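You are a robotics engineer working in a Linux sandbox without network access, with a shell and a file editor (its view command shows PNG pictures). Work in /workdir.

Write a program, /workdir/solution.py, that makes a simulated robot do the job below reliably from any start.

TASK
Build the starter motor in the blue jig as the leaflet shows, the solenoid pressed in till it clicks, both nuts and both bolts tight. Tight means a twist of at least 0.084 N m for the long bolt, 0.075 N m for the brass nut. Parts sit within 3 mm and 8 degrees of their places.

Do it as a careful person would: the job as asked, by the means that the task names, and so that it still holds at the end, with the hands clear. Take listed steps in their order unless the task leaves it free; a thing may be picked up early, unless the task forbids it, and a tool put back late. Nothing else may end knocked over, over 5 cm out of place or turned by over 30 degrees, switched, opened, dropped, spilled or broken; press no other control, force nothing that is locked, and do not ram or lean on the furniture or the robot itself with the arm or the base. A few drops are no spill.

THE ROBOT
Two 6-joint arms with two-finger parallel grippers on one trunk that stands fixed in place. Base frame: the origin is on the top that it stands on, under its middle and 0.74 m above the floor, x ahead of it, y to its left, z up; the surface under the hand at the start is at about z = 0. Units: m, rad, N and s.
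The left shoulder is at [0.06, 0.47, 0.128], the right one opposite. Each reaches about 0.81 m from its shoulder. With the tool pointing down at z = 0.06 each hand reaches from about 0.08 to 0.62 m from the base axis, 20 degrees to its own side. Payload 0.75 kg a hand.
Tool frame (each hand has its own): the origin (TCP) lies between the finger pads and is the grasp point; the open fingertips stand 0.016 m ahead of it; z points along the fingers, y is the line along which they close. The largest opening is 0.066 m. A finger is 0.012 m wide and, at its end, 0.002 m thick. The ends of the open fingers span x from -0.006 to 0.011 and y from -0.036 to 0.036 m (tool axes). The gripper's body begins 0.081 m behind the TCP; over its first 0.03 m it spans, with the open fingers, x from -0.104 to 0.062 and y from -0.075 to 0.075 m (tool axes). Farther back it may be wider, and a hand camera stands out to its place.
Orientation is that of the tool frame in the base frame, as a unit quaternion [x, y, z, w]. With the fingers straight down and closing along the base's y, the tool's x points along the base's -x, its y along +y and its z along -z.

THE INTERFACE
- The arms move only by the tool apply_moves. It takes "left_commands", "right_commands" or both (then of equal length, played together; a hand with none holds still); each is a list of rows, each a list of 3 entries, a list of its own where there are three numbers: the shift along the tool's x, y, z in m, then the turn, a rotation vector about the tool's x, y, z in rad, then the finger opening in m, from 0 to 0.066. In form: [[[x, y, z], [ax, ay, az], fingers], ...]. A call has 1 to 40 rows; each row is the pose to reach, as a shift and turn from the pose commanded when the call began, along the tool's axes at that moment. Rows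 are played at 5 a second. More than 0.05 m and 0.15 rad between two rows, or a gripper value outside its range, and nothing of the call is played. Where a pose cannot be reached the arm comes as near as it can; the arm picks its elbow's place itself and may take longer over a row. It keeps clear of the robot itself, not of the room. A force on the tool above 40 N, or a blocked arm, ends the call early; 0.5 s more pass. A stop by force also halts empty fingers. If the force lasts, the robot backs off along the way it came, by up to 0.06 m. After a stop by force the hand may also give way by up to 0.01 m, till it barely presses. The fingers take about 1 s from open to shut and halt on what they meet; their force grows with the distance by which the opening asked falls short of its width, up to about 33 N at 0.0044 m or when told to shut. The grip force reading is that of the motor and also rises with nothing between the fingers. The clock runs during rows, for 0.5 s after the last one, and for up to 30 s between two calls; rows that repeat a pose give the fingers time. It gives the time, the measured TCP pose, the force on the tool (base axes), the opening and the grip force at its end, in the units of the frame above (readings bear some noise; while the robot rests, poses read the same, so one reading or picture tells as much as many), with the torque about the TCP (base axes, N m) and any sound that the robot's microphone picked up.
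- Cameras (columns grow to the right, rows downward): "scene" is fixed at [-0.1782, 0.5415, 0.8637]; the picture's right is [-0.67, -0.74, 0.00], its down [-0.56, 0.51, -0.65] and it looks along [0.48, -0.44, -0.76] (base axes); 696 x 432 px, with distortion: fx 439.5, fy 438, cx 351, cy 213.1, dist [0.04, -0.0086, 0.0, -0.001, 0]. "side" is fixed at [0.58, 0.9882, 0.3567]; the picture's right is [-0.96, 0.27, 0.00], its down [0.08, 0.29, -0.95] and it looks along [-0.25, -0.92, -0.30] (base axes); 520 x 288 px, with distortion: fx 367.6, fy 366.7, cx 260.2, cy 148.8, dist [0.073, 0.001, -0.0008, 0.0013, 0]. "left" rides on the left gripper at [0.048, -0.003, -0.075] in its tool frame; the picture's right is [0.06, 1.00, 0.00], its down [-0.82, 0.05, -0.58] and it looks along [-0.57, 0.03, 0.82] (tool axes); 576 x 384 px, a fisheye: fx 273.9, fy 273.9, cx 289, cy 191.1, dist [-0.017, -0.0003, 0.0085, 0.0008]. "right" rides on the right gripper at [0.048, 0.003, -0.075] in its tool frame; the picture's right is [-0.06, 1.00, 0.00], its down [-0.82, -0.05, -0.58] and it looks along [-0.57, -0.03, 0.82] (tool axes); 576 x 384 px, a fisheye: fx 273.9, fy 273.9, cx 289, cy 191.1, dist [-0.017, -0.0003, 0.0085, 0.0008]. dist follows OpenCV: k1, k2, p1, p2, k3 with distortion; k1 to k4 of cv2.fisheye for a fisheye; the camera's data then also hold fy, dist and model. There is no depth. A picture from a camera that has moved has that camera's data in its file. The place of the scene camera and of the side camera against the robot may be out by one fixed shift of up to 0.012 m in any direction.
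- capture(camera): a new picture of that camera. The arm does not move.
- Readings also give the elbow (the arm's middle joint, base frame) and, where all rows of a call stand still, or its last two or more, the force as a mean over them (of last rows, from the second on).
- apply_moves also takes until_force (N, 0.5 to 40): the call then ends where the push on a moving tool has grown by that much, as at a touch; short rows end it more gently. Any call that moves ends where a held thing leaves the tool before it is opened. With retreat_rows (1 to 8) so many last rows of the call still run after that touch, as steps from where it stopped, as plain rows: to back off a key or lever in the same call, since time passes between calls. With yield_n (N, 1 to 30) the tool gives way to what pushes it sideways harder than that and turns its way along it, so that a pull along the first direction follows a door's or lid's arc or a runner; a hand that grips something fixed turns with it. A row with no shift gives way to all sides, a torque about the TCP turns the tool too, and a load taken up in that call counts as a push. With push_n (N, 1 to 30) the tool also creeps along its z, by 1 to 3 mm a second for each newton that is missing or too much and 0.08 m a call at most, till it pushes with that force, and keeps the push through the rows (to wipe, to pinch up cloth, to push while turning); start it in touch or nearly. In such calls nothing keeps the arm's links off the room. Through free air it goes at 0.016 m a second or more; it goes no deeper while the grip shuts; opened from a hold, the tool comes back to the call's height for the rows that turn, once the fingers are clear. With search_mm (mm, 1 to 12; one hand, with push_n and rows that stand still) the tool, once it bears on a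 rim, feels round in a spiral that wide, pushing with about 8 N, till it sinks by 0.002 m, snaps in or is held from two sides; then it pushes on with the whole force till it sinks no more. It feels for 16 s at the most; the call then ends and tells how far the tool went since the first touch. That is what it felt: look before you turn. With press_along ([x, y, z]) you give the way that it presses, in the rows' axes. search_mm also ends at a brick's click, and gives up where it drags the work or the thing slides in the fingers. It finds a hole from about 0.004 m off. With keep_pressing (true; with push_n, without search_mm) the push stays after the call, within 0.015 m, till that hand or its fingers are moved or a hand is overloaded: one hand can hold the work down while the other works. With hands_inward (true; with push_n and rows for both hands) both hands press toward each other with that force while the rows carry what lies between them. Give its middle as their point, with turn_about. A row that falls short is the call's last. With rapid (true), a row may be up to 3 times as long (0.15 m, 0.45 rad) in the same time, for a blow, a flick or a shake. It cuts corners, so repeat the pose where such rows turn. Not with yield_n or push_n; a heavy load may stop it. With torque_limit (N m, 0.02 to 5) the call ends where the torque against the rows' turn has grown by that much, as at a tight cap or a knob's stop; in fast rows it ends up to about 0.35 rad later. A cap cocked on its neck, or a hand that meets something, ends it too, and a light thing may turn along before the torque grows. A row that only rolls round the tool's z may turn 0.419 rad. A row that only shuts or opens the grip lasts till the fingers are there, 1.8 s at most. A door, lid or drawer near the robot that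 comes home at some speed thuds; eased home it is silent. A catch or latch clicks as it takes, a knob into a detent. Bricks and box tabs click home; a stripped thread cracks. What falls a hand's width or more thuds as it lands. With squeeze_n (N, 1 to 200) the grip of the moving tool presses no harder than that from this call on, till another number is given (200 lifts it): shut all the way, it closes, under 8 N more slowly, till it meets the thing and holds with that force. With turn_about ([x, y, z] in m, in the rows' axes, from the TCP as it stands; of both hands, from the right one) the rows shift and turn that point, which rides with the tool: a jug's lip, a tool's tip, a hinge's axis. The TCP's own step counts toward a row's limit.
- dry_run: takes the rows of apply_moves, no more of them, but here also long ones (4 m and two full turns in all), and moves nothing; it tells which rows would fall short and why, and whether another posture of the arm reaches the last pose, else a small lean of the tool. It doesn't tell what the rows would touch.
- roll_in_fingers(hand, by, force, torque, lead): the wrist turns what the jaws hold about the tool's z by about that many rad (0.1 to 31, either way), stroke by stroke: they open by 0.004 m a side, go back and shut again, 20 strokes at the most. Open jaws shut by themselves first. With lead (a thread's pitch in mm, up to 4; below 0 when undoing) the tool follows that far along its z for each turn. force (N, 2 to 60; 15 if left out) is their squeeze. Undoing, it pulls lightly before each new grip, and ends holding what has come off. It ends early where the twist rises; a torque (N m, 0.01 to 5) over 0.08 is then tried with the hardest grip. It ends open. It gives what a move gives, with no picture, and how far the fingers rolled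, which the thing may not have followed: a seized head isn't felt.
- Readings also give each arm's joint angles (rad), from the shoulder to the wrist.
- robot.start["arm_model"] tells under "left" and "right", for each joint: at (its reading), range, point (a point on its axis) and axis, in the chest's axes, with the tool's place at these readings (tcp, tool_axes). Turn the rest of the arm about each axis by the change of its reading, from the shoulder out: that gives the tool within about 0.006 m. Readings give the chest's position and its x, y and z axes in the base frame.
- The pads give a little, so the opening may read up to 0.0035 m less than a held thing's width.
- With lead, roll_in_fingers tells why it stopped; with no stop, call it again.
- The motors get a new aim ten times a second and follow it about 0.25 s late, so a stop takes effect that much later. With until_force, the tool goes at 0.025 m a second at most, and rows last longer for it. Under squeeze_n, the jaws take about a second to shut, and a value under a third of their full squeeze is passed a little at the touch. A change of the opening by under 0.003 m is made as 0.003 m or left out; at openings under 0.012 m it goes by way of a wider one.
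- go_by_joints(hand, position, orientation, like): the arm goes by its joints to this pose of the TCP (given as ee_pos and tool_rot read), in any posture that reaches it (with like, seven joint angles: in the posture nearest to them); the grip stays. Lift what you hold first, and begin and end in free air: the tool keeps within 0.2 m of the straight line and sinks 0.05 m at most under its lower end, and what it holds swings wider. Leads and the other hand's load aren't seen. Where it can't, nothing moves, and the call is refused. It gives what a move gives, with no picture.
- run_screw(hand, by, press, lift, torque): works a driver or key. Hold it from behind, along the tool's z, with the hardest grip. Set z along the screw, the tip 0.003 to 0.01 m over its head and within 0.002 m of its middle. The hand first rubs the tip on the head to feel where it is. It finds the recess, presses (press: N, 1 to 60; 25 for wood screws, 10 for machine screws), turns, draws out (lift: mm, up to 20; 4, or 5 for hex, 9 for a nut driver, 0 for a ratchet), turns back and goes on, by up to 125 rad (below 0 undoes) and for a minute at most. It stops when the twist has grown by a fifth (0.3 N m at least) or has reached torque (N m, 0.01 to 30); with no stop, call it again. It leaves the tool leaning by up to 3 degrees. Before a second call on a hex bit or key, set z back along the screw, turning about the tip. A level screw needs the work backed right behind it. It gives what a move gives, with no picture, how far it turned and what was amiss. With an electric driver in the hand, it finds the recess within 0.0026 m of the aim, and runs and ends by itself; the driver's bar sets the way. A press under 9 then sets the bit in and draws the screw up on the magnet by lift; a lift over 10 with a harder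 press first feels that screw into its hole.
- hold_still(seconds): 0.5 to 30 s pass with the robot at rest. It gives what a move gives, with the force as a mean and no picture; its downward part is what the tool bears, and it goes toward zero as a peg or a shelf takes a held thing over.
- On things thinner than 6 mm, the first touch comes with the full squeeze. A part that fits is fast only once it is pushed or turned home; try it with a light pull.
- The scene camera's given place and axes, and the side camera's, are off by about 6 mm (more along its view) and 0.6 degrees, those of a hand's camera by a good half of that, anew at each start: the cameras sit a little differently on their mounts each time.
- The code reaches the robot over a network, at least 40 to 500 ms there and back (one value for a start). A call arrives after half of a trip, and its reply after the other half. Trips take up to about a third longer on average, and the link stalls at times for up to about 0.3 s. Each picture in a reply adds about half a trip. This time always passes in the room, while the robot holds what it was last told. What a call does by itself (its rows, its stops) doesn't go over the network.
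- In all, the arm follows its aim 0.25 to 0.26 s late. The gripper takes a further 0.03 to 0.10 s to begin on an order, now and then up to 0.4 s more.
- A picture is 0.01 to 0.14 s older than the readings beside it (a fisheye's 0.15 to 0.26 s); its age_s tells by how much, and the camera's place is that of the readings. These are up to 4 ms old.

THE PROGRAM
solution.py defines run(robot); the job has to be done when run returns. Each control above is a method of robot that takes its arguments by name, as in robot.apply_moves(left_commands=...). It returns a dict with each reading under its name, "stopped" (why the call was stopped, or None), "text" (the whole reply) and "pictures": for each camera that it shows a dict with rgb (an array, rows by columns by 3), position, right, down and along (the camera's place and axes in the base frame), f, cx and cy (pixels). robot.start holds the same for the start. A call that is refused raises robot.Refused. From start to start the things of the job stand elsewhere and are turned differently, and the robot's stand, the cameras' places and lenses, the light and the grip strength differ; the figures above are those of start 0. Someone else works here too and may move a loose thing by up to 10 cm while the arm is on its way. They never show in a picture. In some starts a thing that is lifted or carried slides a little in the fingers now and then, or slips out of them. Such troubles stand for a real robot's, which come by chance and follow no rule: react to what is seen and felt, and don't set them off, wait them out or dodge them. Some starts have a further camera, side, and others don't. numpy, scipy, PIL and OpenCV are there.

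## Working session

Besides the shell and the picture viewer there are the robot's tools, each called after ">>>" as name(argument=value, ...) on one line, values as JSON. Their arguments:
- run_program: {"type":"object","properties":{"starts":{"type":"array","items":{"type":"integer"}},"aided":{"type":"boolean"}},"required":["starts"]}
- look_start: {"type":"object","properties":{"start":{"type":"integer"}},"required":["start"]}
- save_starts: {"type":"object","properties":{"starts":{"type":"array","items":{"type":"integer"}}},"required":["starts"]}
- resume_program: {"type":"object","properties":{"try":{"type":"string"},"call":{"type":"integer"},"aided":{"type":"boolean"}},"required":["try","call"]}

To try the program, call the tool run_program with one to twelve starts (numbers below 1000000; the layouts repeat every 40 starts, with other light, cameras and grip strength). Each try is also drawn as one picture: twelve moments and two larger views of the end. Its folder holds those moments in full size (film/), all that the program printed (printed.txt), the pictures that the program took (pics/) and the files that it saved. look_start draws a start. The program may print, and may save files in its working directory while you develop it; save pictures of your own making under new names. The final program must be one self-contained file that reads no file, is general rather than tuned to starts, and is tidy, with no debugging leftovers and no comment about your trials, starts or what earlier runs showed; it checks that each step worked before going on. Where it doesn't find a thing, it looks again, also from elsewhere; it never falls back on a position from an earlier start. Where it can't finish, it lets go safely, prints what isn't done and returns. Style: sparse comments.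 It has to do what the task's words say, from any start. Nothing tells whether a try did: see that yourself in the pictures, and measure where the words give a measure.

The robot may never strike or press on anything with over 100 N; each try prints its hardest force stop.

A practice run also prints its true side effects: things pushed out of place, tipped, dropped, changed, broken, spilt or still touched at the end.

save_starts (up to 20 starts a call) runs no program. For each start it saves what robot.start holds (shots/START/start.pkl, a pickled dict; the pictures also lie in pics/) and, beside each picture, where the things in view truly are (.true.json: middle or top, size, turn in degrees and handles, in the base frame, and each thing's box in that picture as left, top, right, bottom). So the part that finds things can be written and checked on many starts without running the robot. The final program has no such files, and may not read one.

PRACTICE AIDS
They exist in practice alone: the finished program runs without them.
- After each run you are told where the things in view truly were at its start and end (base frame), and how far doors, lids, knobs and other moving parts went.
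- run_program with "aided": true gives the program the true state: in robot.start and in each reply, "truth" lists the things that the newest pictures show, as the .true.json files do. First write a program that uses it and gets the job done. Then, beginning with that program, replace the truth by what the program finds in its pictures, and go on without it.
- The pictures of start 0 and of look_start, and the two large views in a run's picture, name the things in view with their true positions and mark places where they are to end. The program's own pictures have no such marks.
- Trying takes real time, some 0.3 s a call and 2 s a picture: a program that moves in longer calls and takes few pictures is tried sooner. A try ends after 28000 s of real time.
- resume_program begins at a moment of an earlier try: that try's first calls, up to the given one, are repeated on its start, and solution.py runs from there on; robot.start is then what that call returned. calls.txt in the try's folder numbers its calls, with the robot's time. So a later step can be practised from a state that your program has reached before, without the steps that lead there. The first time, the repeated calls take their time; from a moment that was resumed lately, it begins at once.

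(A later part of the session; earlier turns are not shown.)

```bash
cd /workdir; cat src/g_look.py src/k_survey.py src/l_job.py
```

```text
# ---------------------------------------------------------------- looking with the hands' cameras

def fingers_at(chain, gap):
    return [(shape_of(name), [*chain, shift(y=side * gap / 2)]) for name, side in (('fingerp', 1), ('fingerm', -1))]


class View:
    """A picture from a hand's camera, with the true pose of that hand still to be fitted."""

    def __init__(self, arm, doubt=1.0):
        self.arm, self.picture = arm, arm.picture()
        self.q, self.gap = arm.q, arm.gap
        if arm.sighted is not None:
            doubt *= min(1.0, 0.35 + 2 * np.abs(arm.q - arm.sighted).max())
        self.tool = Guess(arm.tool, min(0.0022 * doubt, 0.0075), 0.012 * doubt, (0, 0, -0.03))
        self.camera = [self.tool, arm.mount]
        for shape, chain in fingers_at([inv(arm.mount)], self.gap):
            for solid in shape.solids:
                rim = apply(Sight.product(chain), np.concatenate([edge[0] for edge in solid.edges(4)]) * MM)
                rim = rim[unit(rim)[:, 2] > 0.15]
                if len(rim) > 2:
                    hull = cv2.convexHull(self.picture.pixels(rim).astype(np.int32))
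                    cv2.fillConvexPoly(self.picture.blocked, hull, 1)
                    cv2.polylines(self.picture.blocked, [hull], True, 1, 7)


def screens_before(eye, solid, solids):
    """The solids, each a shape with a chain, that may hide a part of this one."""
    def cone(shape, chain):
        ray = apply(Sight.product(chain), shape.middle) - eye
        return unit(ray), np.arcsin(min(1, shape.radius / norm(ray))), norm(ray)

    way, width, far = cone(*solid)
    found = []
    for other in solids:
        ray, spread, away = cone(*other)
        if other is not solid and way @ ray > np.cos(width + spread) and away - other[0].radius < far + solid[0].radius:
            found.append((away, other))
    return [other for _, other in sorted(found, key=lambda entry: entry[0])]


def sights_of(room, views, things, chains=None):
    """Sights of these things in these views; chains gives the poses of those being fitted."""
    chains, sights = chains or {}, []
    tools = {arm: arm.tool for arm in room.arms} | {view.arm: view.tool for view in views}
    chains = {arm.held: [tools[arm], arm.grip] for arm in room.arms if arm.held} | chains
    solids = {t: (t.shape, chains.get(t, [t.T])) for t in [*room.things, *things]
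              if t in chains or not (t.covered or t.lost or t.name == 'leaflet')}
    for view in views:
        eye, other = Sight.product(view.camera), room.other(view.arm)
        hand = [*fingers_at([tools[other]], other.gap), (shape_of('palm'), [tools[other]])]
        for thing in things:
            shape, chain = solids[thing]
            middle = apply(inv(eye) @ Sight.product(chain), shape.middle)
            if norm(middle) < 0.42 and unit(middle)[2] > 0.4 - shape.radius / norm(middle):
                screens = screens_before(eye[:3, 3], solids[thing], [*solids.values(), *hand])
                trust = 0.15 if thing is view.arm.held and shape is shape_of('bolt') else min(1, 0.2 / norm(middle)) ** 2
                sights.append(Sight(view.picture, view.camera, shape, chain, screens, trust))
                sights[-1].thing, sights[-1].view = thing, view
    return sights


def agreement(sights, thing=None, view=None):
    """The share of the expected edges that the pictures show."""
    chosen = [s for s in sights if thing in (None, s.thing) and view in (None, s.view) and len(s.k) >= 8]
    return sum(s.match() * len(s.k) for s in chosen) / max(1, sum(len(s.k) for s in chosen))


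def support(sights):
    """The edges that are there, less a share of all that are expected."""
    return sum(s.trust * (s.match() - 0.3) * len(s.k) / (s.k[-1] + 1) for s in sights if len(s.k) >= 8)


def thread_offset(view, T, inside):
    """Finds the bright thread of a bolt near T; gives the way across the view (x, y of T) and the offset, or zeros."""
    M = inv(Sight.product(view.camera)) @ T
    side = unit(np.cross(EZ, inv(M)[:3, 3]))
    u, z = np.arange(-14, 14.1, 0.25), np.r_[4.5:16:0.5, 18.5:25:0.5]
    pixels = view.picture.pixels(apply(M, (u[:, None] * side + z[:, None, None] * EZ) * MM))
    tone = np.sqrt(cv2.remap(view.picture.rgb, pixels.astype('f4'), None, cv2.INTER_CUBIC).min(-1).astype('f4'))
    slope = ndimage.gaussian_filter1d(tone, 2, order=1)
    slope = slope / (np.abs(slope) + 0.5)
    thread, shank = (rows.mean(0)[:, None] - rows.mean(0) for rows in (slope[z < 17], slope[z > 17]))
    step = np.maximum(ndimage.uniform_filter1d(tone[(12 < z) & (z < 17)].mean(0) - tone[z > 17].mean(0), 18), 0)
    score = thread - 0.35 * np.maximum(shank, 0) + 0.6 * np.tanh(np.interp((u[:, None] + u) / 2, u, step) / 3)
    score -= 0.0005 * (u[:, None] + u) ** 2 + 0.06 * (u - u[:, None] - 5) ** 2
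    left, right = u[list(np.unravel_index(score.argmax(), score.shape))]
    # The side that faces the inside mirrors the dark barrel, so only the other edge can be trusted.
    inward = side @ unit(apply(inv(T), inside) * [1, 1, 0])
    middle = left + 2.7 if inward > 0.5 else right - 2.7 if inward < -0.5 else (left + right) / 2
    log('  thread', middle, right - left, inward, score.max())
    return np.r_[side[:2], middle * MM] * (score.max() > 0.3)


def viewpoints(arm, target, distances, rises, above=0.25):
    """Postures whose camera shows the target above the picture's middle, with the ways they look."""
    grid = np.meshgrid(np.arange(24) * np.pi / 12, np.array(rises) * DEG, distances, [0, np.pi])
    azimuth, rise, distance, roll = (a.ravel() for a in grid)
    frames = spin(2, azimuth) @ spin(1, np.pi / 2 + rise)
    frames[:, :3, 3] = target - distance[:, None] * frames[:, :3, 2]
    q = arm.solve(frames @ spin(2, roll - np.pi / 2) @ rx(-above) @ inv(arm.mount))
    keep = slack(q) > 0.08
    return q[keep], frames[keep]


def calibrate_mount(arm, room):
    """Fits the camera's place on the hand to the fingers that it sees."""
    mount, sights = Guess(arm.mount, 0.002, 0.005), []
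    for opening in (OPEN, 0.02):
        arm.set_fingers(opening)
        picture = arm.picture()
        picture.blocked[300:] = 1
        sights += [Sight(picture, [mount], *finger) for finger in fingers_at([], arm.gap)]
    hunt(sights, mount)
    fit(sights, [mount], (2.5, 1.5, 1, 0.7))
    arm.mount = mount.T
    arm.set_fingers(OPEN)


def blue_spot(picture, camera):
    """The middle of the largest patch of the jig's blue on the bench, and its area."""
    x, y = np.meshgrid(np.arange(0.1, 0.52, 0.004), np.arange(-0.35, 0.35, 0.004))
    points = np.stack([x, y, np.full(x.shape, 0.03)], -1)
    pixels = picture.pixels(apply(inv(camera), points))
    r, g, b = np.moveaxis(cv2.remap(picture.rgb, pixels.astype('f4'), None, cv2.INTER_LINEAR) + 4.0, -1, 0)
    blue = ndimage.binary_opening(picture.shows(pixels) & (b > 1.45 * r) & (b > 1.25 * g), iterations=2)
    patches, count = ndimage.label(ndimage.binary_closing(blue, iterations=4))
    if not count:
        return None, 0
    patch = patches == np.bincount(patches[patches > 0]).argmax()
    return points[patch].mean(0), patch.sum() * 0.004 ** 2


def find_jig(room):
    """Finds the jig in the scene camera or, failing that, from the hands."""
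    for arm in (None, *room.arms, None):
        if arm:
            q, _ = viewpoints(arm, np.array([0.3, 0, 0]), [0.38], [60, 75])
            room.travel(arm, q[np.abs(q - arm.q).max(1).argmin()])
        picture = arm.picture() if arm else Picture(room.robot.capture(camera='scene')['pictures']['scene'])
        place, area = blue_spot(picture, picture.given)
        if area > 0.008:
            jig = Guess(shift(*place[:2]) @ rz(-np.pi / 2), (0.015, 0.015, 0.005), (0.005, 0.005, 0.08))
            sights = [Sight(picture, [picture.given], shape_of('jig'), [jig])]
            hunt(sights, jig)
            fit(sights, [jig])
            if sights[0].match() > 0.25:
                return Thing('jig', shift(*jig.T[:2, 3]) @ rz(heading(jig.T[:3, 0])))
        if arm:
            room.park(arm)
    raise Trouble("the jig wasn't found")


def calibrate_arm(room, arm, jig, views):
    """Learns the arm's errors from four more views of the jig, in postures as unlike as can be."""
    q, _ = viewpoints(arm, jig.middle, [0.24, 0.3], [45, 60, 75, 88])
    q = q[(room.clearance(arm, q, OPEN, 0.04) > 0.03) & (slack(q) > 0.15)]
    tried, before = [], len(views)
    while len(views) < before + 4:
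        if len(tried) == 10 or not len(q):
            raise Trouble(f"the {arm.name} camera doesn't make out the jig")
        novelty = np.linalg.norm((q[:, None] - tried) * [1, 2, 2, 1, 1, 0.4], axis=-1).min(1) if tried else -np.abs(q - arm.q).max(1)
        tried.append(q[novelty.argmax()])
        room.travel(arm, tried[-1])
        view = View(arm, 2.5 if len(views) > before else 4)
        sights = sights_of(room, [view], [jig])
        hunt(sights, view.tool, 8000)
        fit(sights, [view.tool], (6, 4, 2.5, 1.5, 1, 0.7))
        if agreement(sights) > 0.35:
            views.append(view)
            room.learn(views)


# ---------------------------------------------------------------- finding the parts

WAYS_OF_LOOKING = (-EZ, unit((-0.3, 0.6, -1)))


def view_of(room, arm, target, distances=(0.3, 0.34), rises=(55, 65, 77, 89), way=-EZ):
    """Brings the hand's camera to the target, looking along this way if it can; gives a list of one view or none."""
    q, frames = viewpoints(arm, target, distances, rises, 0.15)
    cost = 0.5 * np.abs((q - arm.q) * [1, 1, 1, 1, 1, 0.5]).max(1) - np.minimum(slack(q) / 0.2, 1)
    q = q[np.argsort(cost + 8 * np.linalg.norm(frames[:, :3, 3] - target, axis=1) - 3 * frames[:, :3, 2] @ way)]
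    if len(q):
        room.make_way(arm, q[:1])
    if arm.opening < OPEN:
        room.rise(arm)
        arm.set_fingers(OPEN)
    if not room.visit(arm, q):
        return []
    arm.forget()
    return [View(arm)]


def look_round(room, arm, way=-EZ):
    """Views of the arm's half of the bench."""
    targets = [(0.1, 0.2), (0.18, 0.08), (0.3, 0.12), (0.43, 0.07), (0.46, 0.2), (0.58, 0.27), (0.58, 0.44), (0.45, 0.54),
               (0.42, 0.37), (0.3, 0.54), (0.28, 0.4), (0.27, 0.26), (0.14, 0.31)]
    views = [view for x, y in targets for view in view_of(room, arm, np.array([x, y * arm.side, 0]), way=way)]
    room.park(arm)
    return views


def nearest_view(room, target, **wishes):
    """A view from the hand on the target's side or, failing that, from the other one."""
    for arm in sorted(room.arms, key=lambda arm: -arm.side * target[1]):
        if not arm.held and (views := view_of(room, arm, target, **wishes)):
            return views
    return []


def find_leaflet(room, jig):
    """Fits the leaflet, which stands behind the jig and before the wall."""
    behind = jig.T @ rz(np.pi / 2)
    room.wall = np.r_[behind[:3, 0], behind[:3, 0] @ behind[:3, 3] + 0.405]
    picture = Picture(room.robot.capture(camera='scene')['pictures']['scene'])
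    leaflet = Guess(behind @ shift(0.22, -0.02), (0.012, 0.04, 0.002), (0.003, 0.003, 0.03))
    sights = [Sight(picture, [picture.given], shape_of('leaflet'), [leaflet])]
    hunt(sights, leaflet, 10000)
    fit(sights, [leaflet])
    log('leaflet', tw(inv(behind) @ leaflet.T), sights[0].match())
    return Thing('leaflet', leaflet.T)


def wake(room):
    """Calibrates both arms at the jig; gives the views taken for that."""
    views = []
    for arm in room.arms:
        arm.find_aim()
        calibrate_mount(arm, room)
    for arm in room.arms:
        room.park(arm)
    jig = find_jig(room)
    room.things += [jig, find_leaflet(room, jig)]
    for arm in room.arms:
        calibrate_arm(room, arm, jig, views)
        room.park(arm)
    return views


def survey(room, names):
    """Finds these things, looking over the bench again from another side while any is missing."""
    views = wake(room)
    room.things += [Thing(name, shift(0.5), lost=True) for name in names]
    for way in WAYS_OF_LOOKING:
        for arm in room.arms:
            views += look_round(room, arm, way * (1, arm.side, 1))
        recognise(room, views)
        room.learn(views)
        if not any(t.lost for t in room.things):
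            break
    for thing in room.things:
        if thing.name in TURNED and not thing.lost:
            find_turn(room, views, thing)
    room.floor = 0.0


def search(room, thing, way, shunned):
    """Looks for a lost thing round its last place, then farther off, then all over the bench, but not at shunned spots."""
    views, last = [], np.clip(thing.middle, (0.12, -0.55, 0), (0.6, 0.55, 0))
    for arm in room.arms:
        room.rise(arm)
    for radius, count in ((0.07, 3), (0.16, 6), (None, 0)):
        for angle in range(count):
            views += nearest_view(room, last + (*polar(radius, 360 * angle / count), 0), way=way)
        for arm in room.arms * (not count):
            views += look_round(room, arm, way * (1, arm.side, 1))
        with contextlib.suppress(Trouble):
            recognise(room, views, shunned)
        if not thing.lost:
            return


def examine(room, thing):
    """Looks at a part from close by, from two sides, unless it plainly stands as it was found."""
    plain = lean_of(thing.T) < 0.1 and not PARTS[thing.name].keyed and thing.name not in TURNED
    if thing.examined or plain:
        return
    views, notched = [], thing.name == 'cover' and lean_of(thing.T) < 0.3 and thing.T[2, 3] < 0.015
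    axis = heading(thing.T[:3, 0] if notched else thing.T[:3, 2] if lean_of(thing.T) > 0.5 else -thing.middle)
    for angle in (NOTCH, NOTCH + 180) if notched else (-50, 50):
        way = -unit((*polar(1, axis / DEG + angle), 1 if notched else 1.3))
        views += nearest_view(room, thing.middle, distances=(0.19, 0.23), rises=(45, 55, 70), way=way)
    if views:
        before = thing.T
        adjust(room, views)
        if thing.name in TURNED:
            find_turn(room, views, thing)
        if notched:
            log('notch', openness(views, thing.T), openness(views, thing.T @ rz(np.pi)))
            thing.T = max((thing.T, thing.T @ rz(np.pi)), key=lambda T: openness(views, T))
        seen = agreement(settle(room, views, thing, 0.001, 0.03))
        log('examine', thing.name, len(views), tw(inv(before) @ thing.T), seen, lean_of(thing.T) / DEG)
        if seen < 0.3:
            thing.T, thing.lost = before, True
            raise Trouble(f"the {thing.name} isn't where it was")
    thing.examined = True


# ---------------------------------------------------------------- the job

def seats():
    """The leaflet's steps."""
    return [
        Seat('nose', 'jig', (0, 0, 42.9), [19]),
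        Seat('pinion', 'nose', (0, 0, -22.8), [97], drop=24),
        Seat('ring', 'nose', (0, 0, 55.6), [17], hides=['pinion']),
        Seat('carrier', 'nose', (0, 0, -1.1), [88, 66], drop=24),
        *[Seat('planet', 'carrier', (*pin, 64.7), [21], drop=9) for pin in PLANET_PINS],
        Seat('bearing', 'nose', (0, 0, 77.6), [9], slop=1.5, hides=['carrier', 'planet']),
        Seat('armature', 'nose', (0, 0, 63.6), [31]),
        Seat('barrel', 'nose', (0, 0, 67.6), [122, 26], hides=['ring', 'bearing']),
        Seat('plunger', 'nose', (*SIDE_BORE, 41.2), [31], drop=12),
        Seat('solenoid', 'nose', (*SIDE_BORE, 62), [31, 11], hides=['plunger']),
        Seat('brushes', 'nose', (0, 0, 157.6), [36, 20]),
        Seat('nut', 'solenoid', (*STUDS[0], 89.8), [14], drop=9),
        Seat('nut', 'solenoid', (*STUDS[1], 87), [16.8], drop=9),
        Seat('cover', 'nose', (0, 0, 157.4), [33, 15], hides=['armature']),
        *[Seat('bolt', 'nose', (*ear, 63.9), [123, 45, 7], slop=2.2, through='cover') for ear in EARS]]


class Job:
    def __init__(self, robot):
        self.room, self.todo, self.placing = Room(robot), [], None
        self.fitter = Fitter(self.room)
        *parts, one, other = seats()
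        self.catch = next(seat for seat in parts if seat.name == 'solenoid')
        for seat in parts:
            after = {'solenoid': ['click'], 'nut': ['tighten']}.get(seat.name, [])
            self.todo += [(action, seat) for action in ['place', *after]]
        self.todo += [('place', one), ('place', other), ('snug', other), ('tighten', one), ('tighten', other)]

    def work(self):
        if not self.room.things:
            survey(self.room, ['rack', 'pad', 'stand', *(seat.name for seat in seats())])
        while self.todo:
            action, seat = self.todo[0]
            checkpoint(self, action + ' ' + seat.name)
            getattr(self, action)(seat)
            self.todo.pop(0)
            self.mend()

    def mend(self):
        """Presses the solenoid in again if it was heard to pop out."""
        if not self.room.latched and ('click', self.catch) not in self.todo:
            self.click(self.catch)

    def loose(self, seat):
        """The part to take next; it is looked for if it has got lost, and elsewhere if it can't be taken where it seems to be."""
        things = [t for t in self.room.named(seat.name) if not t.seated]
        thing = min(things, key=lambda t: (not t.lost, norm(t.middle - seat.on.middle)))
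        thing.tries += 1
        shunned = [thing.middle] * (thing.tries == 5)
        thing.lost |= bool(shunned)
        if thing.lost and norm((thing.middle - seat.at(0)[:3, 3])[:2]) < 0.04:
            self.fitter.look_into(thing, seat)
        for way, spots in zip(WAYS_OF_LOOKING, (shunned, [])):
            if thing.lost:
                search(self.room, thing, way, spots)
        return thing

    def carry(self, thing, seat, failed):
        """Takes a part to its seat or, where it has to be taken anew for that, to a free spot on the bench."""
        fitter, arm = self.fitter, self.room.holder
        if arm:
            fitter.withdraw(arm)
            plan, direct = Plan(self.room, thing, seat), True
        else:
            examine(self.room, thing)
            plan = Plan(self.room, thing, seat)
            arm, k, way, direct = plan.pick(failed)
            failed.append((arm, k))
            fitter.take(arm, thing, plan.part.tools[k], plan.part.widths[k], *way)
        for _ in range(2 * direct):
            arm.forget()
            if way := plan.way_in(arm):
                try:
                    fitter.insert(arm, seat, *way)
                    fitter.inspect(thing, seat)
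                    return
                except Trouble as trouble:
                    log('TROUBLE in insert', trouble)
                    if not arm.held:
                        raise
                    fitter.withdraw(arm)
        fitter.set_down(arm, Plan(self.room, thing, seat) if direct else plan)
        thing.examined = not direct
        failed.clear()

    def place(self, seat):
        seat.find_in(self.room)
        if seat is self.catch:
            self.room.sounds.clear()
        self.placing, failed, reason = seat, [], "it didn't stay there"
        for _ in range(12):
            try:
                thing = self.room.holder.held if self.room.holder else self.loose(seat)
                if thing.lost:
                    reason = "it wasn't found"
                    break
                if not thing.seated:
                    self.carry(thing, seat, failed)
                if thing.seated:
                    seat.thing, seat.screwing = thing, None
                    for other in self.room.things:
                        other.covered |= other.name in seat.hides
                    return
            except Trouble as trouble:
                reason = trouble
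                log('TROUBLE', trouble)
                dev_trouble(self)
            if seat.catches > 45:
                break
        raise Trouble(f"the {seat.name} couldn't be put in its place: {reason}")

    def click(self, seat):
        for attempt in range(5):
            if self.room.latched:
                seat.thing.T = shift(z=seat.at(-0.0012)[2, 3] - seat.thing.T[2, 3]) @ seat.thing.T
                return
            if attempt and not self.fitter.look_into(seat.thing, seat):
                self.place(seat)
            with contextlib.suppress(Trouble):
                self.fitter.click_in(seat.thing, seat.on)
        if not self.room.latched:
            raise Trouble("the solenoid didn't click")

    def snug(self, seat):
        """Leaves a bolt just short of home, so that the cover stays level while the other one is tightened."""
        self.tighten(seat, 0.0018)

    def tighten(self, seat, short=0.0):
        """Runs a screw home; one that is gone, or whose thread hasn't caught, is put on anew."""
        reason = "it didn't come tight"
        for _ in range(16):
            screwing = seat.screwing = seat.screwing or Screwing(self.fitter, seat)
            try:
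                if screwing.run(short):
                    return
            except Trouble as trouble:
                reason = trouble
                log('TROUBLE', trouble)
                dev_trouble(self)
            if screwing.misses > 4 or screwing.left <= -ENGAGED:
                if screwing.misses <= 4 and screwing.higher < 0.003:
                    break
                seat.thing.seated, seat.thing.lost, seat.thing.T = False, True, seat.at(0)
                self.place(seat)
        raise Trouble(f"a {seat.name} didn't run home: {reason}")

    def clear_away(self):
        """Sets down what is still held and takes both hands away."""
        for _ in range(2):
            with contextlib.suppress(Trouble):
                if arm := self.room.holder:
                    self.fitter.withdraw(arm)
                    self.fitter.set_down(arm, Plan(self.room, arm.held, self.placing))
        for arm in self.room.arms:
            with contextlib.suppress(Trouble):
                if arm.held:
                    self.fitter.lower(arm, lambda z, T=arm.part: shift(z=z - T[2, 3]) @ T, 0)
                    self.fitter.let_go(arm, 0.01)
                self.room.rise(arm)
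            with contextlib.suppress(Trouble):
                self.room.park(arm)


def run(robot):
    job = Job(robot)
    try:
        job.work()
        print('The starter motor is built.')
    except Trouble as trouble:
        print(f'Stopped: {trouble}. Not done:', ', '.join(f'{action} {seat.name}' for action, seat in job.todo))
    finally:
        job.clear_away()
```

```bash
cd /workdir; cat src/e_arm.py src/f_room.py
```

```text
# ---------------------------------------------------------------- arms

ELBOW, FOREARM, HAND = np.array([0.0596, 0, 0.3]), 0.3, 0.1997
JOINT_AXES = (2, 1, 1, 2, 1, 2)
JOINT_LOW = np.array([-2.9, -1.5, 0.45, -2.3, 0.25, -2.98])
JOINT_HIGH = np.array([2.9, 1.18, 2.9, 2.3, 2.14, 2.98])
STIFFNESS = np.array([43, 200, 210, 10, 37, 10.0])
PLAY = np.array([1.8, 9, 5.8, 2, 3.6, 1.5]) * MM
DOWN = np.diag([-1.0, 1, -1, 1])
OPEN = 0.066


class Trouble(Exception):
    """A step didn't go as planned."""


def spin(axis, angles):
    T = np.tile(np.eye(4), np.shape(angles) + (1, 1))
    a, b = (axis + 1) % 3, (axis + 2) % 3
    T[..., a, a] = T[..., b, b] = np.cos(angles)
    T[..., b, a] = np.sin(angles)
    T[..., a, b] = -T[..., b, a]
    return T


def links(base, q):
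    """The frame after each joint; the last is the tool's."""
    frames, T = [], base
    for j, axis in enumerate(JOINT_AXES):
        T = T @ pose({2: ELBOW, 3: FOREARM * EZ, 5: HAND * EZ}.get(j, 0)) @ spin(axis, q[..., j])
        frames.append(T)
    return frames


def joints_for(T):
    """Joint angles for tool poses in the shoulder's frame; a pose out of reach gives a straight elbow."""
    x, y, z = np.moveaxis(T[..., :3, 3] - HAND * T[..., :3, 2], -1, 0)
    upper, bend, span = norm(ELBOW), np.arctan2(ELBOW[0], ELBOW[2]), np.sqrt(x * x + y * y + z * z)
    a = np.arccos(np.clip((upper ** 2 + span ** 2 - FOREARM ** 2) / (2 * upper * span), -1, 1))
    b = np.arccos(np.clip((span ** 2 - upper ** 2 - FOREARM ** 2) / (2 * upper * FOREARM), -1, 1))
    waist, shoulder, elbow = np.arctan2(y, x), np.arctan2(np.hypot(x, y), z) - a - bend, b + bend
    M = spin(1, -shoulder - elbow) @ spin(2, -waist) @ T
    return np.stack([waist, shoulder, elbow, np.arctan2(M[..., 1, 2], M[..., 0, 2]),
                     np.arccos(np.clip(M[..., 2, 2], -1, 1)), np.arctan2(M[..., 2, 1], -M[..., 2, 0])], -1)


def slack(q):
    """How far joint angles are from their nearest limit."""
    return np.minimum(q - JOINT_LOW, JOINT_HIGH - q).min(-1)


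def moment(q, load):
    """The torque that the arm's own weight and a load put on the shoulder."""
    shoulder, forearm = q[..., 1], q[..., 1] + q[..., 2]
    elbow = ELBOW[0] * np.cos(shoulder) + ELBOW[2] * np.sin(shoulder)
    wrist = elbow + FOREARM * np.sin(forearm)
    hand = np.sin(forearm) * np.cos(q[..., 4]) + np.cos(forearm) * np.cos(q[..., 3]) * np.sin(q[..., 4])
    return 8 * elbow + 8.2 * wrist + (3.8 + load) * (wrist + HAND * hand)


def jacobian(frames):
    """Twist of the tool, in its own frame, per turn of each joint."""
    back = inv(frames[-1])
    return np.array([adjoint(back @ T)[:, 3 + axis] for T, axis in zip(frames, JOINT_AXES)]).T


def steps_between(poses):
    moves = np.linalg.norm(np.diff(poses[:, :3, 3], axis=0), axis=1)
    cosines = (np.einsum('nij,nij->n', poses[1:, :3, :3], poses[:-1, :3, :3]) - 1) / 2
    return moves, np.arccos(np.clip(cosines, -1, 1))


class Arm:
    """One arm. Poses are true ones: the readings, corrected by what the cameras have shown."""

    def __init__(self, robot, name, sounds):
        self.robot, self.name, self.side, self.sounds = robot, name, 1 if name == 'left' else -1, sounds
        self.shoulder = pose(np.add(robot.start['chest position'], (0.06, 0.47 * self.side, 0)))
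        self.base = self.fitted = self.shoulder
        self.zero, self.tip = np.zeros(6), np.eye(4)
        self.read(robot.start)
        self.aim, self.aimed, self.opening = self.reading, self.q, OPEN
        self.mount = inv(self.reading) @ Picture(robot.start['pictures'][name]).given
        self.sag, self.play, self.doubt = np.array([0, -9, -7, 0, -3, 0]) * MM, PLAY.copy(), 3.0
        self.adrift, self.sighted, self.pressing, self.ease = True, None, False, 9.2
        self.held, self.grip, self.width, self.held_gap, self.load = None, None, 0.0, 0.0, 0.0

    def read(self, reply):
        def get(key):
            return np.array(reply[f'{self.name}_{key}'], float)

        self.reading = pose(get('ee_pos'), Rotation.from_quat(get('tool_rot')).as_matrix())
        q = get('joint angles')[[0, 1, 3, 4, 5, 6]] * np.where(np.array(JOINT_AXES) == 2, -self.side, 1)
        frames = links(self.shoulder, q)
        self.q = q + np.linalg.pinv(jacobian(frames)[:3], 0.05) @ (inv(frames[-1]) @ self.reading)[:3, 3]
        self.gap, self.force, self.torque = float(get('finger_gap')), get('wrist_force'), get('torque')
        self.squeeze = float(get('grip_force'))

    def frames(self, q):
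        frames = links(self.base, q + self.zero)
        return frames[:-1] + [frames[-1] @ self.tip]

    @property
    def tool(self):
        return self.frames(self.q)[-1]

    def solve(self, T):
        return joints_for(inv(self.base) @ T @ inv(self.tip)) - self.zero

    def correct(self, tool):
        """Takes this as the tool's true pose, for moves nearby."""
        self.base, self.sighted = twist(untwist(tool @ inv(self.tool) @ self.base)), self.q

    def forget(self):
        self.base, self.sighted = self.fitted, None

    def hold(self, thing, grip, width, weight):
        self.held, self.grip, self.width, self.held_gap = thing, grip, width, self.gap
        self.load, self.doubt, thing.tries = weight, self.doubt + 1, 0

    def release(self):
        thing = self.held
        thing.T = self.part
        self.held, self.load = None, 0.0
        return thing

    @property
    def part(self):
        """The pose of the held part."""
        return self.tool @ self.grip

    @property
    def foot(self):
        return self.part[:3, 3]

    def line(self, T, step=0.012):
        """Joint angles along the straight line from the tool to T."""
        start = self.tool
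        move = untwist(inv(start) @ T)
        n = int(max(norm(move[:3]) / step, norm(move[3:]) / (step * 8))) + 1
        path = self.solve(np.array([start @ twist(move * (i + 1) / n) for i in range(n)]))
        if slack(path).min() < -0.06 or np.abs(np.diff(np.r_[[self.q], path], axis=0)).max() > 0.6:
            raise Trouble(f"the {self.name} arm can't reach along that line")
        return path

    def give(self, q, force, ahead=0.0):
        """How far the joints' aims must lead for the tool to exert this force, so far ahead of its origin."""
        frames = self.frames(q)
        frames[-1] = frames[-1] @ shift(z=ahead)
        return jacobian(frames)[:3].T @ (force @ frames[-1][:3, :3]) / STIFFNESS

    def _paced(self, path, speed):
        """One set of joint angles per row, at this speed, slowing toward the end."""
        path = np.r_[[self.q], path]
        fine = np.concatenate([np.linspace(a, b, int(np.abs(b - a).max() / 0.02) + 1, endpoint=False)
                               for a, b in zip(path, path[1:])] + [path[-1:]])
        moves, turns = steps_between(links(self.shoulder, fine)[-1])
        rows = np.r_[0, np.cumsum(np.max([moves / (0.2 * speed), turns / min(0.135, 3 * speed),
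                                          np.abs(np.diff(fine, axis=0)).max(1) / min(0.2, 0.04 + 0.75 * speed)], 0) + 1e-9)]
        marks = np.linspace(0, rows[-1], int(rows[-1]) + 2)
        if rows[-1] > 0.5:
            marks = np.r_[marks[:-1], marks[-1] - marks[1] * np.array([0.45, 0.12, 0])]
        return np.array([np.interp(marks, rows, column) for column in fine.T]).T

    def follow(self, path, speed=0.2, free=True):
        """Plays a joint path, leading each joint by its friction; in free air, learns from how it ends."""
        points = self._paced(np.array(path), speed)
        ways, way = [], np.zeros(6)
        for i, step in enumerate(np.diff(points, axis=0)):
            ahead = points[min(i + 6, len(points) - 1)] - points[i]
            way = np.where((np.abs(ahead) > 0.0004) & (ahead * step > 0), np.sign(step), way)
            ways.append(way)
        borne = np.linspace(self.give(points[0], self.load * EZ), self.give(points[-1], self.load * EZ), len(ways))
        idle = np.clip((self.aimed - self.q - self.sag - borne[0]) / self.play, -0.6, 0.6)
        ways = np.array(ways)
        aims = points[1:] + self.sag + borne + self.play * np.where(ways == 0, idle, ways)
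        whole = self._send(aims)
        self.doubt += 0.03 + min(1.0, 2 * np.abs(points[-1] - points[0]).max() ** 2)
        if whole and free:
            way = way * (np.abs(points[-1] - points[max(0, len(points) - 7)]) > 0.0004)
            surprise = np.clip(self.aimed - self.q - self.sag - borne[-1] - self.play * way, -0.03, 0.03) * (way != 0)
            gain = self.doubt / (self.doubt + 1)
            self.sag, self.doubt = self.sag + gain * surprise, gain
            far = np.abs(points[-1] - points[0]) > 0.008
            self.play = np.clip(self.play + 0.06 * (1 - gain) * surprise * way * far, 0.6 * PLAY, 1.5 * PLAY)
        return whole

    def _send(self, aims, **limits):
        aims = np.r_[[self.aimed], aims]
        moves, turns = steps_between(links(self.shoulder, aims)[-1])
        parts = np.maximum(moves / 0.046, turns / 0.14).astype(int) + 1
        aims = np.concatenate([np.linspace(a, b, n + 1)[1:] for a, b, n in zip(aims, aims[1:], parts)])
        for batch in np.array_split(aims, -(-len(aims) // 40)):
            poses = links(self.shoulder, batch)[-1]
            rows = [[xi[:3].tolist(), xi[3:].tolist(), self.opening] for xi in map(untwist, inv(self.aim) @ poses)]
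            reply = self.call('apply_moves', **{f'{self.name}_commands': rows}, **limits)
            self.aim, self.aimed = poses[-1], batch[-1]
            if reply['stopped'] or 'short' in reply['text']:
                self.lose_aim()
                return False
        return True

    def call(self, control, **arguments):
        try:
            reply = getattr(self.robot, control)(**arguments)
        except self.robot.Refused as refusal:
            raise Trouble(f'a move was refused: {refusal}') from None
        self.read(reply)
        self.sounds += re.findall(r'\b(snap|click|pop)\b', reply['text'])
        if self.held and (self.gap < max(self.held_gap - 0.004, 0.0008) or 'left the tool' in reply['text']):
            thing = self.release()
            thing.lost = True
            self.lose_aim()
            raise Trouble(f'the {thing.name} slipped out of the fingers')
        return reply

    def lose_aim(self, aimed=None):
        """After a stop the motors keep their lead, but their aims are known only roughly."""
        self.aimed = self.q + self.sag + self.give(self.q, self.load * EZ) if aimed is None else aimed
        self.aim, self.adrift, self.doubt = links(self.shoulder, self.aimed)[-1], True, self.doubt + 1

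    def find_aim(self):
        """In free air, makes the robot's commanded pose a known one again."""
        if self.adrift:
            self.aimed = np.clip(self.aimed, JOINT_LOW, JOINT_HIGH)
            aim = links(self.shoulder, self.aimed)[-1]
            self.call('go_by_joints', hand=self.name, position=aim[:3, 3].tolist(),
                      orientation=Rotation.from_matrix(aim[:3, :3]).as_quat().tolist(),
                      like=np.insert(self.aimed * np.where(np.array(JOINT_AXES) == 2, -self.side, 1), 2, 0).tolist())
            self.aim, self.adrift = aim, False

    def go(self, T, speed=0.1, within=None, free=True):
        """Moves the tool straight to T and corrects it to come within that distance, unless something is in its way."""
        sag, whole, last = self.sag, self.follow(self.line(T), speed, free), np.inf
        for _ in range(5 if within else 0):
            miss = norm(untwist(inv(self.tool) @ T) * [1, 1, 1, 0.04, 0.04, 0.04])
            if miss < within or not whole:
                break
            if miss > max(0.005, 0.85 * last):
                self.sag = sag
                return False
            whole, last = self.follow(self.line(T), 0.03), miss
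        return whole

    def hover(self, T, within=0.0007):
        """Brings the held part to a pose nearby."""
        lever = 0.09 if self.held.name == 'bolt' else 0.04
        for _ in range(4):
            if norm(untwist(inv(T) @ self.part) * [1, 1, 0.5, lever, lever, 0.02]) > within:
                self.go(T @ inv(self.grip), 0.03)

    def press(self, q, force):
        """Makes the fingertips, which rest on something in this posture, bear straight down with this force."""
        aim = np.clip(q + self.sag - self.give(q, force * EZ, 0.016), JOINT_LOW, JOINT_HIGH)
        self._send(np.linspace(self.aimed, aim, 7)[[1, 2, 3, 4, 5, 6, 6, 6]])
        self.pressing = force > 0

    def roll(self, to, step, limit):
        """Turns the last joint alone to this angle, or till the torque has grown by the limit; tells why it stopped early."""
        angles = np.linspace(0, to - self.aimed[5], int(abs(to - self.aimed[5]) / step) + 2)[1:41].tolist()
        rows = [[[0, 0, 0], [0, 0, angle], self.opening] for angle in angles]
        stopped = self.call('apply_moves', **{f'{self.name}_commands': rows}, torque_limit=limit)['stopped'] or ''
        self.aim, self.aimed = self.aim @ rz(angles[-1]), self.aimed + angles[-1] * np.eye(6)[5]
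        if stopped:
            self.lose_aim(np.r_[self.aimed[:5], self.q[5]])
            if 'torque' not in stopped and 'left the tool' not in stopped:
                raise Trouble(f'the {self.name} wrist was stopped')
        return stopped

    def relax(self, opening, **limits):
        """Moves the fingers while the joints' aims go to where friction holds the arm best."""
        self.opening = min(opening, OPEN)
        self._send((self.q + self.sag)[None], **limits)

    def set_fingers(self, opening, **limits):
        self.opening = min(opening, OPEN)
        self._send(self.aimed[None], **limits)

    def picture(self):
        return Picture(self.robot.capture(camera=self.name)['pictures'][self.name])


# ---------------------------------------------------------------- the room and routes through it

POSTS = np.array([(0, 0, 0.03, 0.065), *[(-0.17 * z, 0, z, 0.045) for z in np.arange(0.09, 0.7, 0.05)],
                  *[(0.06, y, z, r) for y in (-0.47, 0.47) for z, r in ((-0.13, 0.175), (0.05, 0.085), (0.11, 0.08))]])
HAND_BALLS = np.array([(0, 0, -0.01, 0.04), (0, 0.03, -0.05, 0.04), (0, -0.03, -0.05, 0.04), (0, 0.05, -0.095, 0.04),
                       (0, -0.05, -0.095, 0.04), (0.04, 0, -0.085, 0.035), (-0.065, 0, -0.125, 0.06),
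                       (0, 0, -0.14, 0.05), (0, 0, -0.2, 0.055)])
UPPER_ARM = np.array([(0, 0, 0.19), (0, 0, 0.25), (0, 0, 0.3)])
LOWER_ARM = np.array([(0, 0, z) for z in np.linspace(0, 0.3, 7)])
LINK_RADIUS = 0.06
PAD, PAD_HALF, TIP = 0.0014, 0.007, 0.0178


class Thing:
    def __init__(self, name, T, lost=False):
        self.name, self.shape, self.T, self.lost = name, shape_of(name), T, lost
        self.seated = self.covered = self.examined = False
        self.tries = 0

    @property
    def middle(self):
        return apply(self.T, self.shape.middle)


def thinned(points, size):
    return points[np.unique(np.floor(points / size), axis=0, return_index=True)[1]]


@functools.cache
def finger_points():
    shape = shape_of('fingerp')
    points = np.r_[shape.points, shape.skin]
    tip = points[:, 2] > -0.008
    pad = [(x, y, z) for x in np.linspace(PAD - PAD_HALF, PAD + PAD_HALF, 5) for y in (0, 0.003) for z in TIP - np.arange(3) * 0.0035]
    return np.r_[pad, thinned(points[tip], 0.0035), thinned(points[~tip], 0.009)]


def hand_points(gap):
    """Points on the hand in the tool's axes, each with the room that it needs."""
    finger, palm = finger_points() + gap / 2 * EY, shape_of('palm').skin
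    return np.r_[finger, finger * [1, -1, 1], palm], np.r_[np.zeros(2 * len(finger)), np.full(len(palm), 0.006)]


def link_points(frames):
    return np.concatenate([apply(frames[1], UPPER_ARM), apply(frames[2], LOWER_ARM)], -2)


class Room:
    """Both arms and all that is known to stand around them."""

    def __init__(self, robot):
        self.robot, self.things, self.sounds = robot, [], []
        self.arms = [Arm(robot, name, self.sounds) for name in ('left', 'right')]
        self.floor, self.wall = 0.155, np.array([1, 0, 0, 0.68])
        self.posts, self.errors, self.rng = POSTS, np.zeros(42), np.random.default_rng(0)

    @property
    def latched(self):
        """Whether a catch was heard to take, and not to pop out since."""
        return bool(self.sounds) and self.sounds[-1] != 'pop'

    @property
    def holder(self):
        return next((arm for arm in self.arms if arm.held), None)

    def other(self, arm):
        return self.arms[arm is self.arms[0]]

    def named(self, name):
        return [t for t in self.things if t.name == name]

    def learn(self, views):
        """Fits the joints' zeros, both ends of each arm and the trunk's place to the true tool poses of these views."""
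        prior = np.repeat([0.012, 0.035, 0.003, 0.003, 0.003, 0.004] * 2, 3)
        prior = np.r_[prior, 0.02, 0.02, 0.001, 0.001, 0.001, 0.05] ** -2
        for arm in self.arms:
            arm.forget()
        for _ in range(3):
            H, b = np.diag(prior), -prior * self.errors
            for view in views:
                arm, A = view.arm, np.zeros((6, 42))
                frames, first = arm.frames(view.q), 18 * self.arms.index(arm)
                back = inv(frames[-1])
                A[:, first:first + 18] = np.c_[jacobian(frames), adjoint(back @ arm.base), np.eye(6)]
                A[:, 36:], miss = adjoint(back), untwist(back @ view.tool.T)
                weight = np.linalg.inv(view.tool.spread + np.diag([0.0007] * 3 + [0.003] * 3) ** 2)
                weight /= max(1, miss @ weight @ miss / 30) ** 0.5
                H, b = H + A.T @ weight @ A, b + A.T @ weight @ miss
            self.errors += np.linalg.solve(H, b)
            trunk = twist(self.errors[36:])
            for arm, x in zip(self.arms, self.errors[:36].reshape(2, 18)):
                arm.base = arm.fitted = trunk @ arm.shoulder @ twist(x[6:12])
                arm.zero, arm.tip = x[:6].copy(), twist(x[12:])
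        self.posts = np.c_[apply(trunk, POSTS[:, :3]), POSTS[:, 3]]

    def balls(self, arm, q):
        """The arm at q, with what it holds, as rows of x, y, z and radius."""
        frames = arm.frames(q)
        joints = link_points(frames)
        balls = [np.c_[joints, np.full(len(joints), LINK_RADIUS)],
                 np.c_[apply(frames[-1], HAND_BALLS[:, :3]), HAND_BALLS[:, 3]]]
        if arm.held:
            balls.append([[*apply(frames[-1] @ arm.grip, arm.held.shape.middle), arm.held.shape.radius]])
        return np.concatenate(balls)

    def clearance(self, arm, q, gap, most=0.02, skip=(), balls=None, load=True):
        """The free room around the arm in each of the postures q, up to most."""
        frames = arm.frames(np.atleast_2d(q))
        points, radii = hand_points(gap)
        if arm.held and load:
            skin = apply(arm.grip, thinned(arm.held.shape.skin, 0.008))
            points, radii = np.r_[points, skin], np.r_[radii, np.zeros(len(skin))]
        points = np.concatenate([apply(frames[-1], points), link_points(frames)], 1).astype('f4')
        radii = np.r_[radii, np.full(points.shape[1] - len(radii), LINK_RADIUS)].astype('f4')
        free = np.minimum(np.minimum(points[..., 2] - self.floor, self.wall[3] - points @ self.wall[:3]) - radii, most).min(1)
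        other = self.other(arm)
        balls = np.r_[self.posts, self.balls(other, other.q) if balls is None else balls]
        coarse = np.concatenate([apply(frames[-1], HAND_BALLS[:, :3]), link_points(frames)], 1)
        sizes = np.r_[HAND_BALLS[:, 3], np.full(coarse.shape[1] - len(HAND_BALLS), LINK_RADIUS)]
        near = np.linalg.norm(coarse[:, :, None] - balls[:, :3], axis=-1) - sizes[:, None] - balls[:, 3]
        for ball in np.flatnonzero(near.min((0, 1)) < most + 0.1):
            k = np.flatnonzero(near[..., ball].min(1) < most + 0.1)
            away = np.linalg.norm(points[k] - balls[ball, :3].astype('f4'), axis=-1) - radii - balls[ball, 3]
            free[k] = np.minimum(free[k], away.min(1))
        low, high = points.min(1) - LINK_RADIUS - most, points.max(1) + LINK_RADIUS + most
        for thing in self.things:
            shape, middle = thing.shape, thing.middle
            k = np.flatnonzero(((middle + shape.radius > low) & (middle - shape.radius < high)).all(1) & (free > -0.004))
            if thing is arm.held or thing in skip or thing.covered or thing.lost or not len(k):
                continue
            local = apply(inv(thing.T).astype('f4'), points[k])
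            rough = np.maximum(shape.low.astype('f4') - local, local - shape.high.astype('f4')).max(-1) - radii
            i, j = np.nonzero(rough < free[k, None])
            if len(i):
                np.minimum.at(free, k[i], shape.distance(local[i, j], most + radii[j].max()) - radii[j])
        return free

    def lift(self, thing):
        """How far a thing has to rise to come out of whatever it stands in."""
        near = [t for t in self.things if t is not thing and not t.lost and norm(t.middle - thing.middle) < 0.2]
        skin = apply(thing.T, thinned(thing.shape.skin, 0.004))
        for rise in np.arange(0.02, 0.14, 0.005):
            if all(t.shape.distance(apply(inv(t.T), skin + rise * EZ), 0.005).min() > 0.004 for t in near):
                break
        return rise + 0.01

    def route(self, arm, goal, level, margin=0.02):
        """A joint path to the goal that keeps clear of everything; if level, the tool keeps its slant."""
        gap, ends = max(arm.gap, arm.opening) if not arm.held else arm.gap, np.array([arm.q, goal])
        tight = self.clearance(arm, ends, gap, margin)
        tools = arm.frames(ends)[-1]

        def levelled(q):
            if not level:
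                return q
            T = arm.frames(q)[-1]
            up = T[:, :3, :3] @ tools[1, 2, :3]
            T[:, :3, :3] = Rotation.from_rotvec(unit(np.cross(up, EZ)) * np.arccos(np.clip(up[:, 2:], -1, 1))).as_matrix() @ T[:, :3, :3]
            return np.clip(arm.solve(T), JOINT_LOW + 0.02, JOINT_HIGH - 0.02)

        def passes(q):
            T = arm.frames(q)[-1]
            away = np.linalg.norm(T[:, None, :3, 3] - tools[:, :3, 3], axis=-1)
            need = np.minimum((np.minimum(0.7 * tight, tight - 0.002) + 0.2 * away).min(1), margin - 1e-4)
            return (self.clearance(arm, q, gap, margin) >= need) & ((T[:, 2, :3] @ tools[1, 2, :3] > 0.99) | (not level))

        def leg(a, b):
            """The postures from a to b, or None if that way isn't free."""
            q = levelled(np.linspace(a, b, int(np.abs((b - a) * [1, 1, 1, 0.5, 0.5, 0.3]).max() / 0.03) + 2))
            smooth = np.abs(np.diff(np.r_[[a], q, [b]], axis=0)).max() < 0.4
            return q if smooth and (len(q) < 8 or passes(q[2::4]).all()) and passes(q).all() else None

        nodes, known = ends, {(0, 1): leg(*ends)}
        if known[0, 1] is not None:
            return np.r_[known[0, 1], [goal]]
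        for spread in (0.3, 0.6, 1.0, 1.0):
            share = np.clip(self.rng.uniform(-0.3, 1.3, (60, 1)), 0, 1)
            fresh = ends[0] + share * (ends[1] - ends[0]) + self.rng.normal(0, spread, (60, 6)) * [0.3, 0.3, 0.4, 0.3, 0.4, 0.3]
            fresh[:, 1] -= spread * self.rng.uniform(0, 0.7, 60)
            exits = [arm.solve(shift(z=up) @ T @ shift(z=-back)) for T in tools
                     for up, back in ((0, 0.06 * spread), (0.1 * spread, 0.1 * spread), (0.15 * spread, 0))]
            fresh = levelled(np.clip(np.r_[fresh, exits], JOINT_LOW + 0.05, JOINT_HIGH - 0.05))
            nodes = np.r_[nodes, fresh[passes(fresh)]]
            cost = np.linalg.norm((nodes[:, None] - nodes) * [1, 1, 1, 0.5, 0.5, 0.3], axis=-1) ** 1.1 + 0.05
            for _ in range(60):
                for (i, j), way in known.items():
                    cost[i, j] = cost[j, i] = 0 if way is None else cost[i, j]
                before = dijkstra(cost, indices=0, return_predecessors=True)[1]
                if before[1] < 0:
                    break
                path = [1]
                while path[0]:
                    path.insert(0, before[path[0]])
                for pair in zip(path, path[1:]):
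                    if pair not in known:
                        known[pair] = leg(*nodes[list(pair)])
                    if known[pair] is None:
                        break
                else:
                    return np.concatenate([known[pair] for pair in zip(path, path[1:])] + [[goal]])
        if level:
            return self.route(arm, goal, False, margin)
        raise Trouble(f'no free way for the {arm.name} arm')

    def travel(self, arm, goal, first=True):
        """Takes the arm to a posture, once more and slowly if it is stopped; if it comes first, the other one makes way."""
        other, speed = self.other(arm), 0.22 / (1 + arm.load / 8)
        for stops, pace in enumerate((speed, speed / 3, speed / 3, None)):
            if np.abs(goal - arm.q).max() < (0.08 if stops else 0.01):
                return
            if arm.adrift and self.clearance(arm, arm.q, arm.gap, 0.01)[0] > 0.008:
                with contextlib.suppress(Trouble):
                    arm.find_aim()
            if not pace or stops == 2 and not self.draw_in(arm):
                raise Trouble(f'the {arm.name} arm was stopped on its way')
            level = bool(arm.held) and arm.tool[2, :3] @ arm.frames(goal)[-1][2, :3] > 0.985
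            try:
                path = self.route(arm, goal, level)
            except Trouble:
                if not first or other.pressing:
                    raise
                self.park(other, False)
                path = self.route(arm, goal, level)
            if all(arm.follow(piece, pace) for piece in np.array_split(path, 2 if arm.held and len(path) > 12 else 1)):
                return

    def draw_in(self, arm):
        """Helps a shoulder that is too weak for its reach: the wrist bends in first. Tells whether the arm then rose."""
        strain = moment(arm.q, arm.load)
        for elbow in (0.1, 0.25, 0.45) if strain > 9 else ():
            bent = np.clip(arm.q + (0, 0, -elbow, 0, 0.9, 0), JOINT_LOW + 0.03, JOINT_HIGH - 0.03)
            path = np.r_[np.linspace(arm.q, bent, 12)[1:], np.linspace(bent, bent - (0, 0.35, 0, 0, 0, 0), 8)[1:]]
            if self.clearance(arm, path, arm.gap, 0.005).min() > 0.003:
                arm.ease = min(arm.ease, strain - 2)
                log('draw in', strain, elbow)
                return arm.follow(path, 0.07)
        return False

    def visit(self, arm, postures, balls=None):
        """Brings the open hand to the first of these postures that has room; tells whether it could."""
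        batches = np.array_split(postures, len(postures) // 25 + 1)
        free = (q[self.clearance(arm, q, OPEN, 0.03, balls=balls) > 0.025] for q in batches if len(q))
        for q in itertools.islice((q[0] for q in free if len(q)), 4):
            with contextlib.suppress(Trouble):
                self.travel(arm, q, balls is None)
                return True
        return False

    def rise(self, arm):
        """Lifts a low hand straight up or back, where it has room for that."""
        for T in (shift(z=0.1) @ arm.tool, shift(z=0.05) @ arm.tool @ shift(z=-0.05), arm.tool @ shift(z=-0.06)):
            with contextlib.suppress(Trouble):
                if arm.tool[2, 3] > 0.18 or self.clearance(arm, arm.line(T)[1:], arm.gap, 0.005).min() > 0.002 and arm.go(T):
                    return

    def park(self, arm, first=True):
        self.travel(arm, np.array([-0.2 * arm.side, -0.45, 1.9, 0, 1.3, 0]), first)

    def make_way(self, arm, postures):
        """Parks the other arm if it stands near any of these postures."""
        other = self.other(arm)
        theirs, mine = self.balls(other, other.q), np.concatenate([self.balls(arm, q) for q in postures])
        apart = np.linalg.norm(mine[:, None, :3] - theirs[:, :3], axis=-1) - mine[:, 3:] - theirs[:, 3]
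        if apart.min() < 0.03 and not other.pressing:
            self.park(other, False)
```

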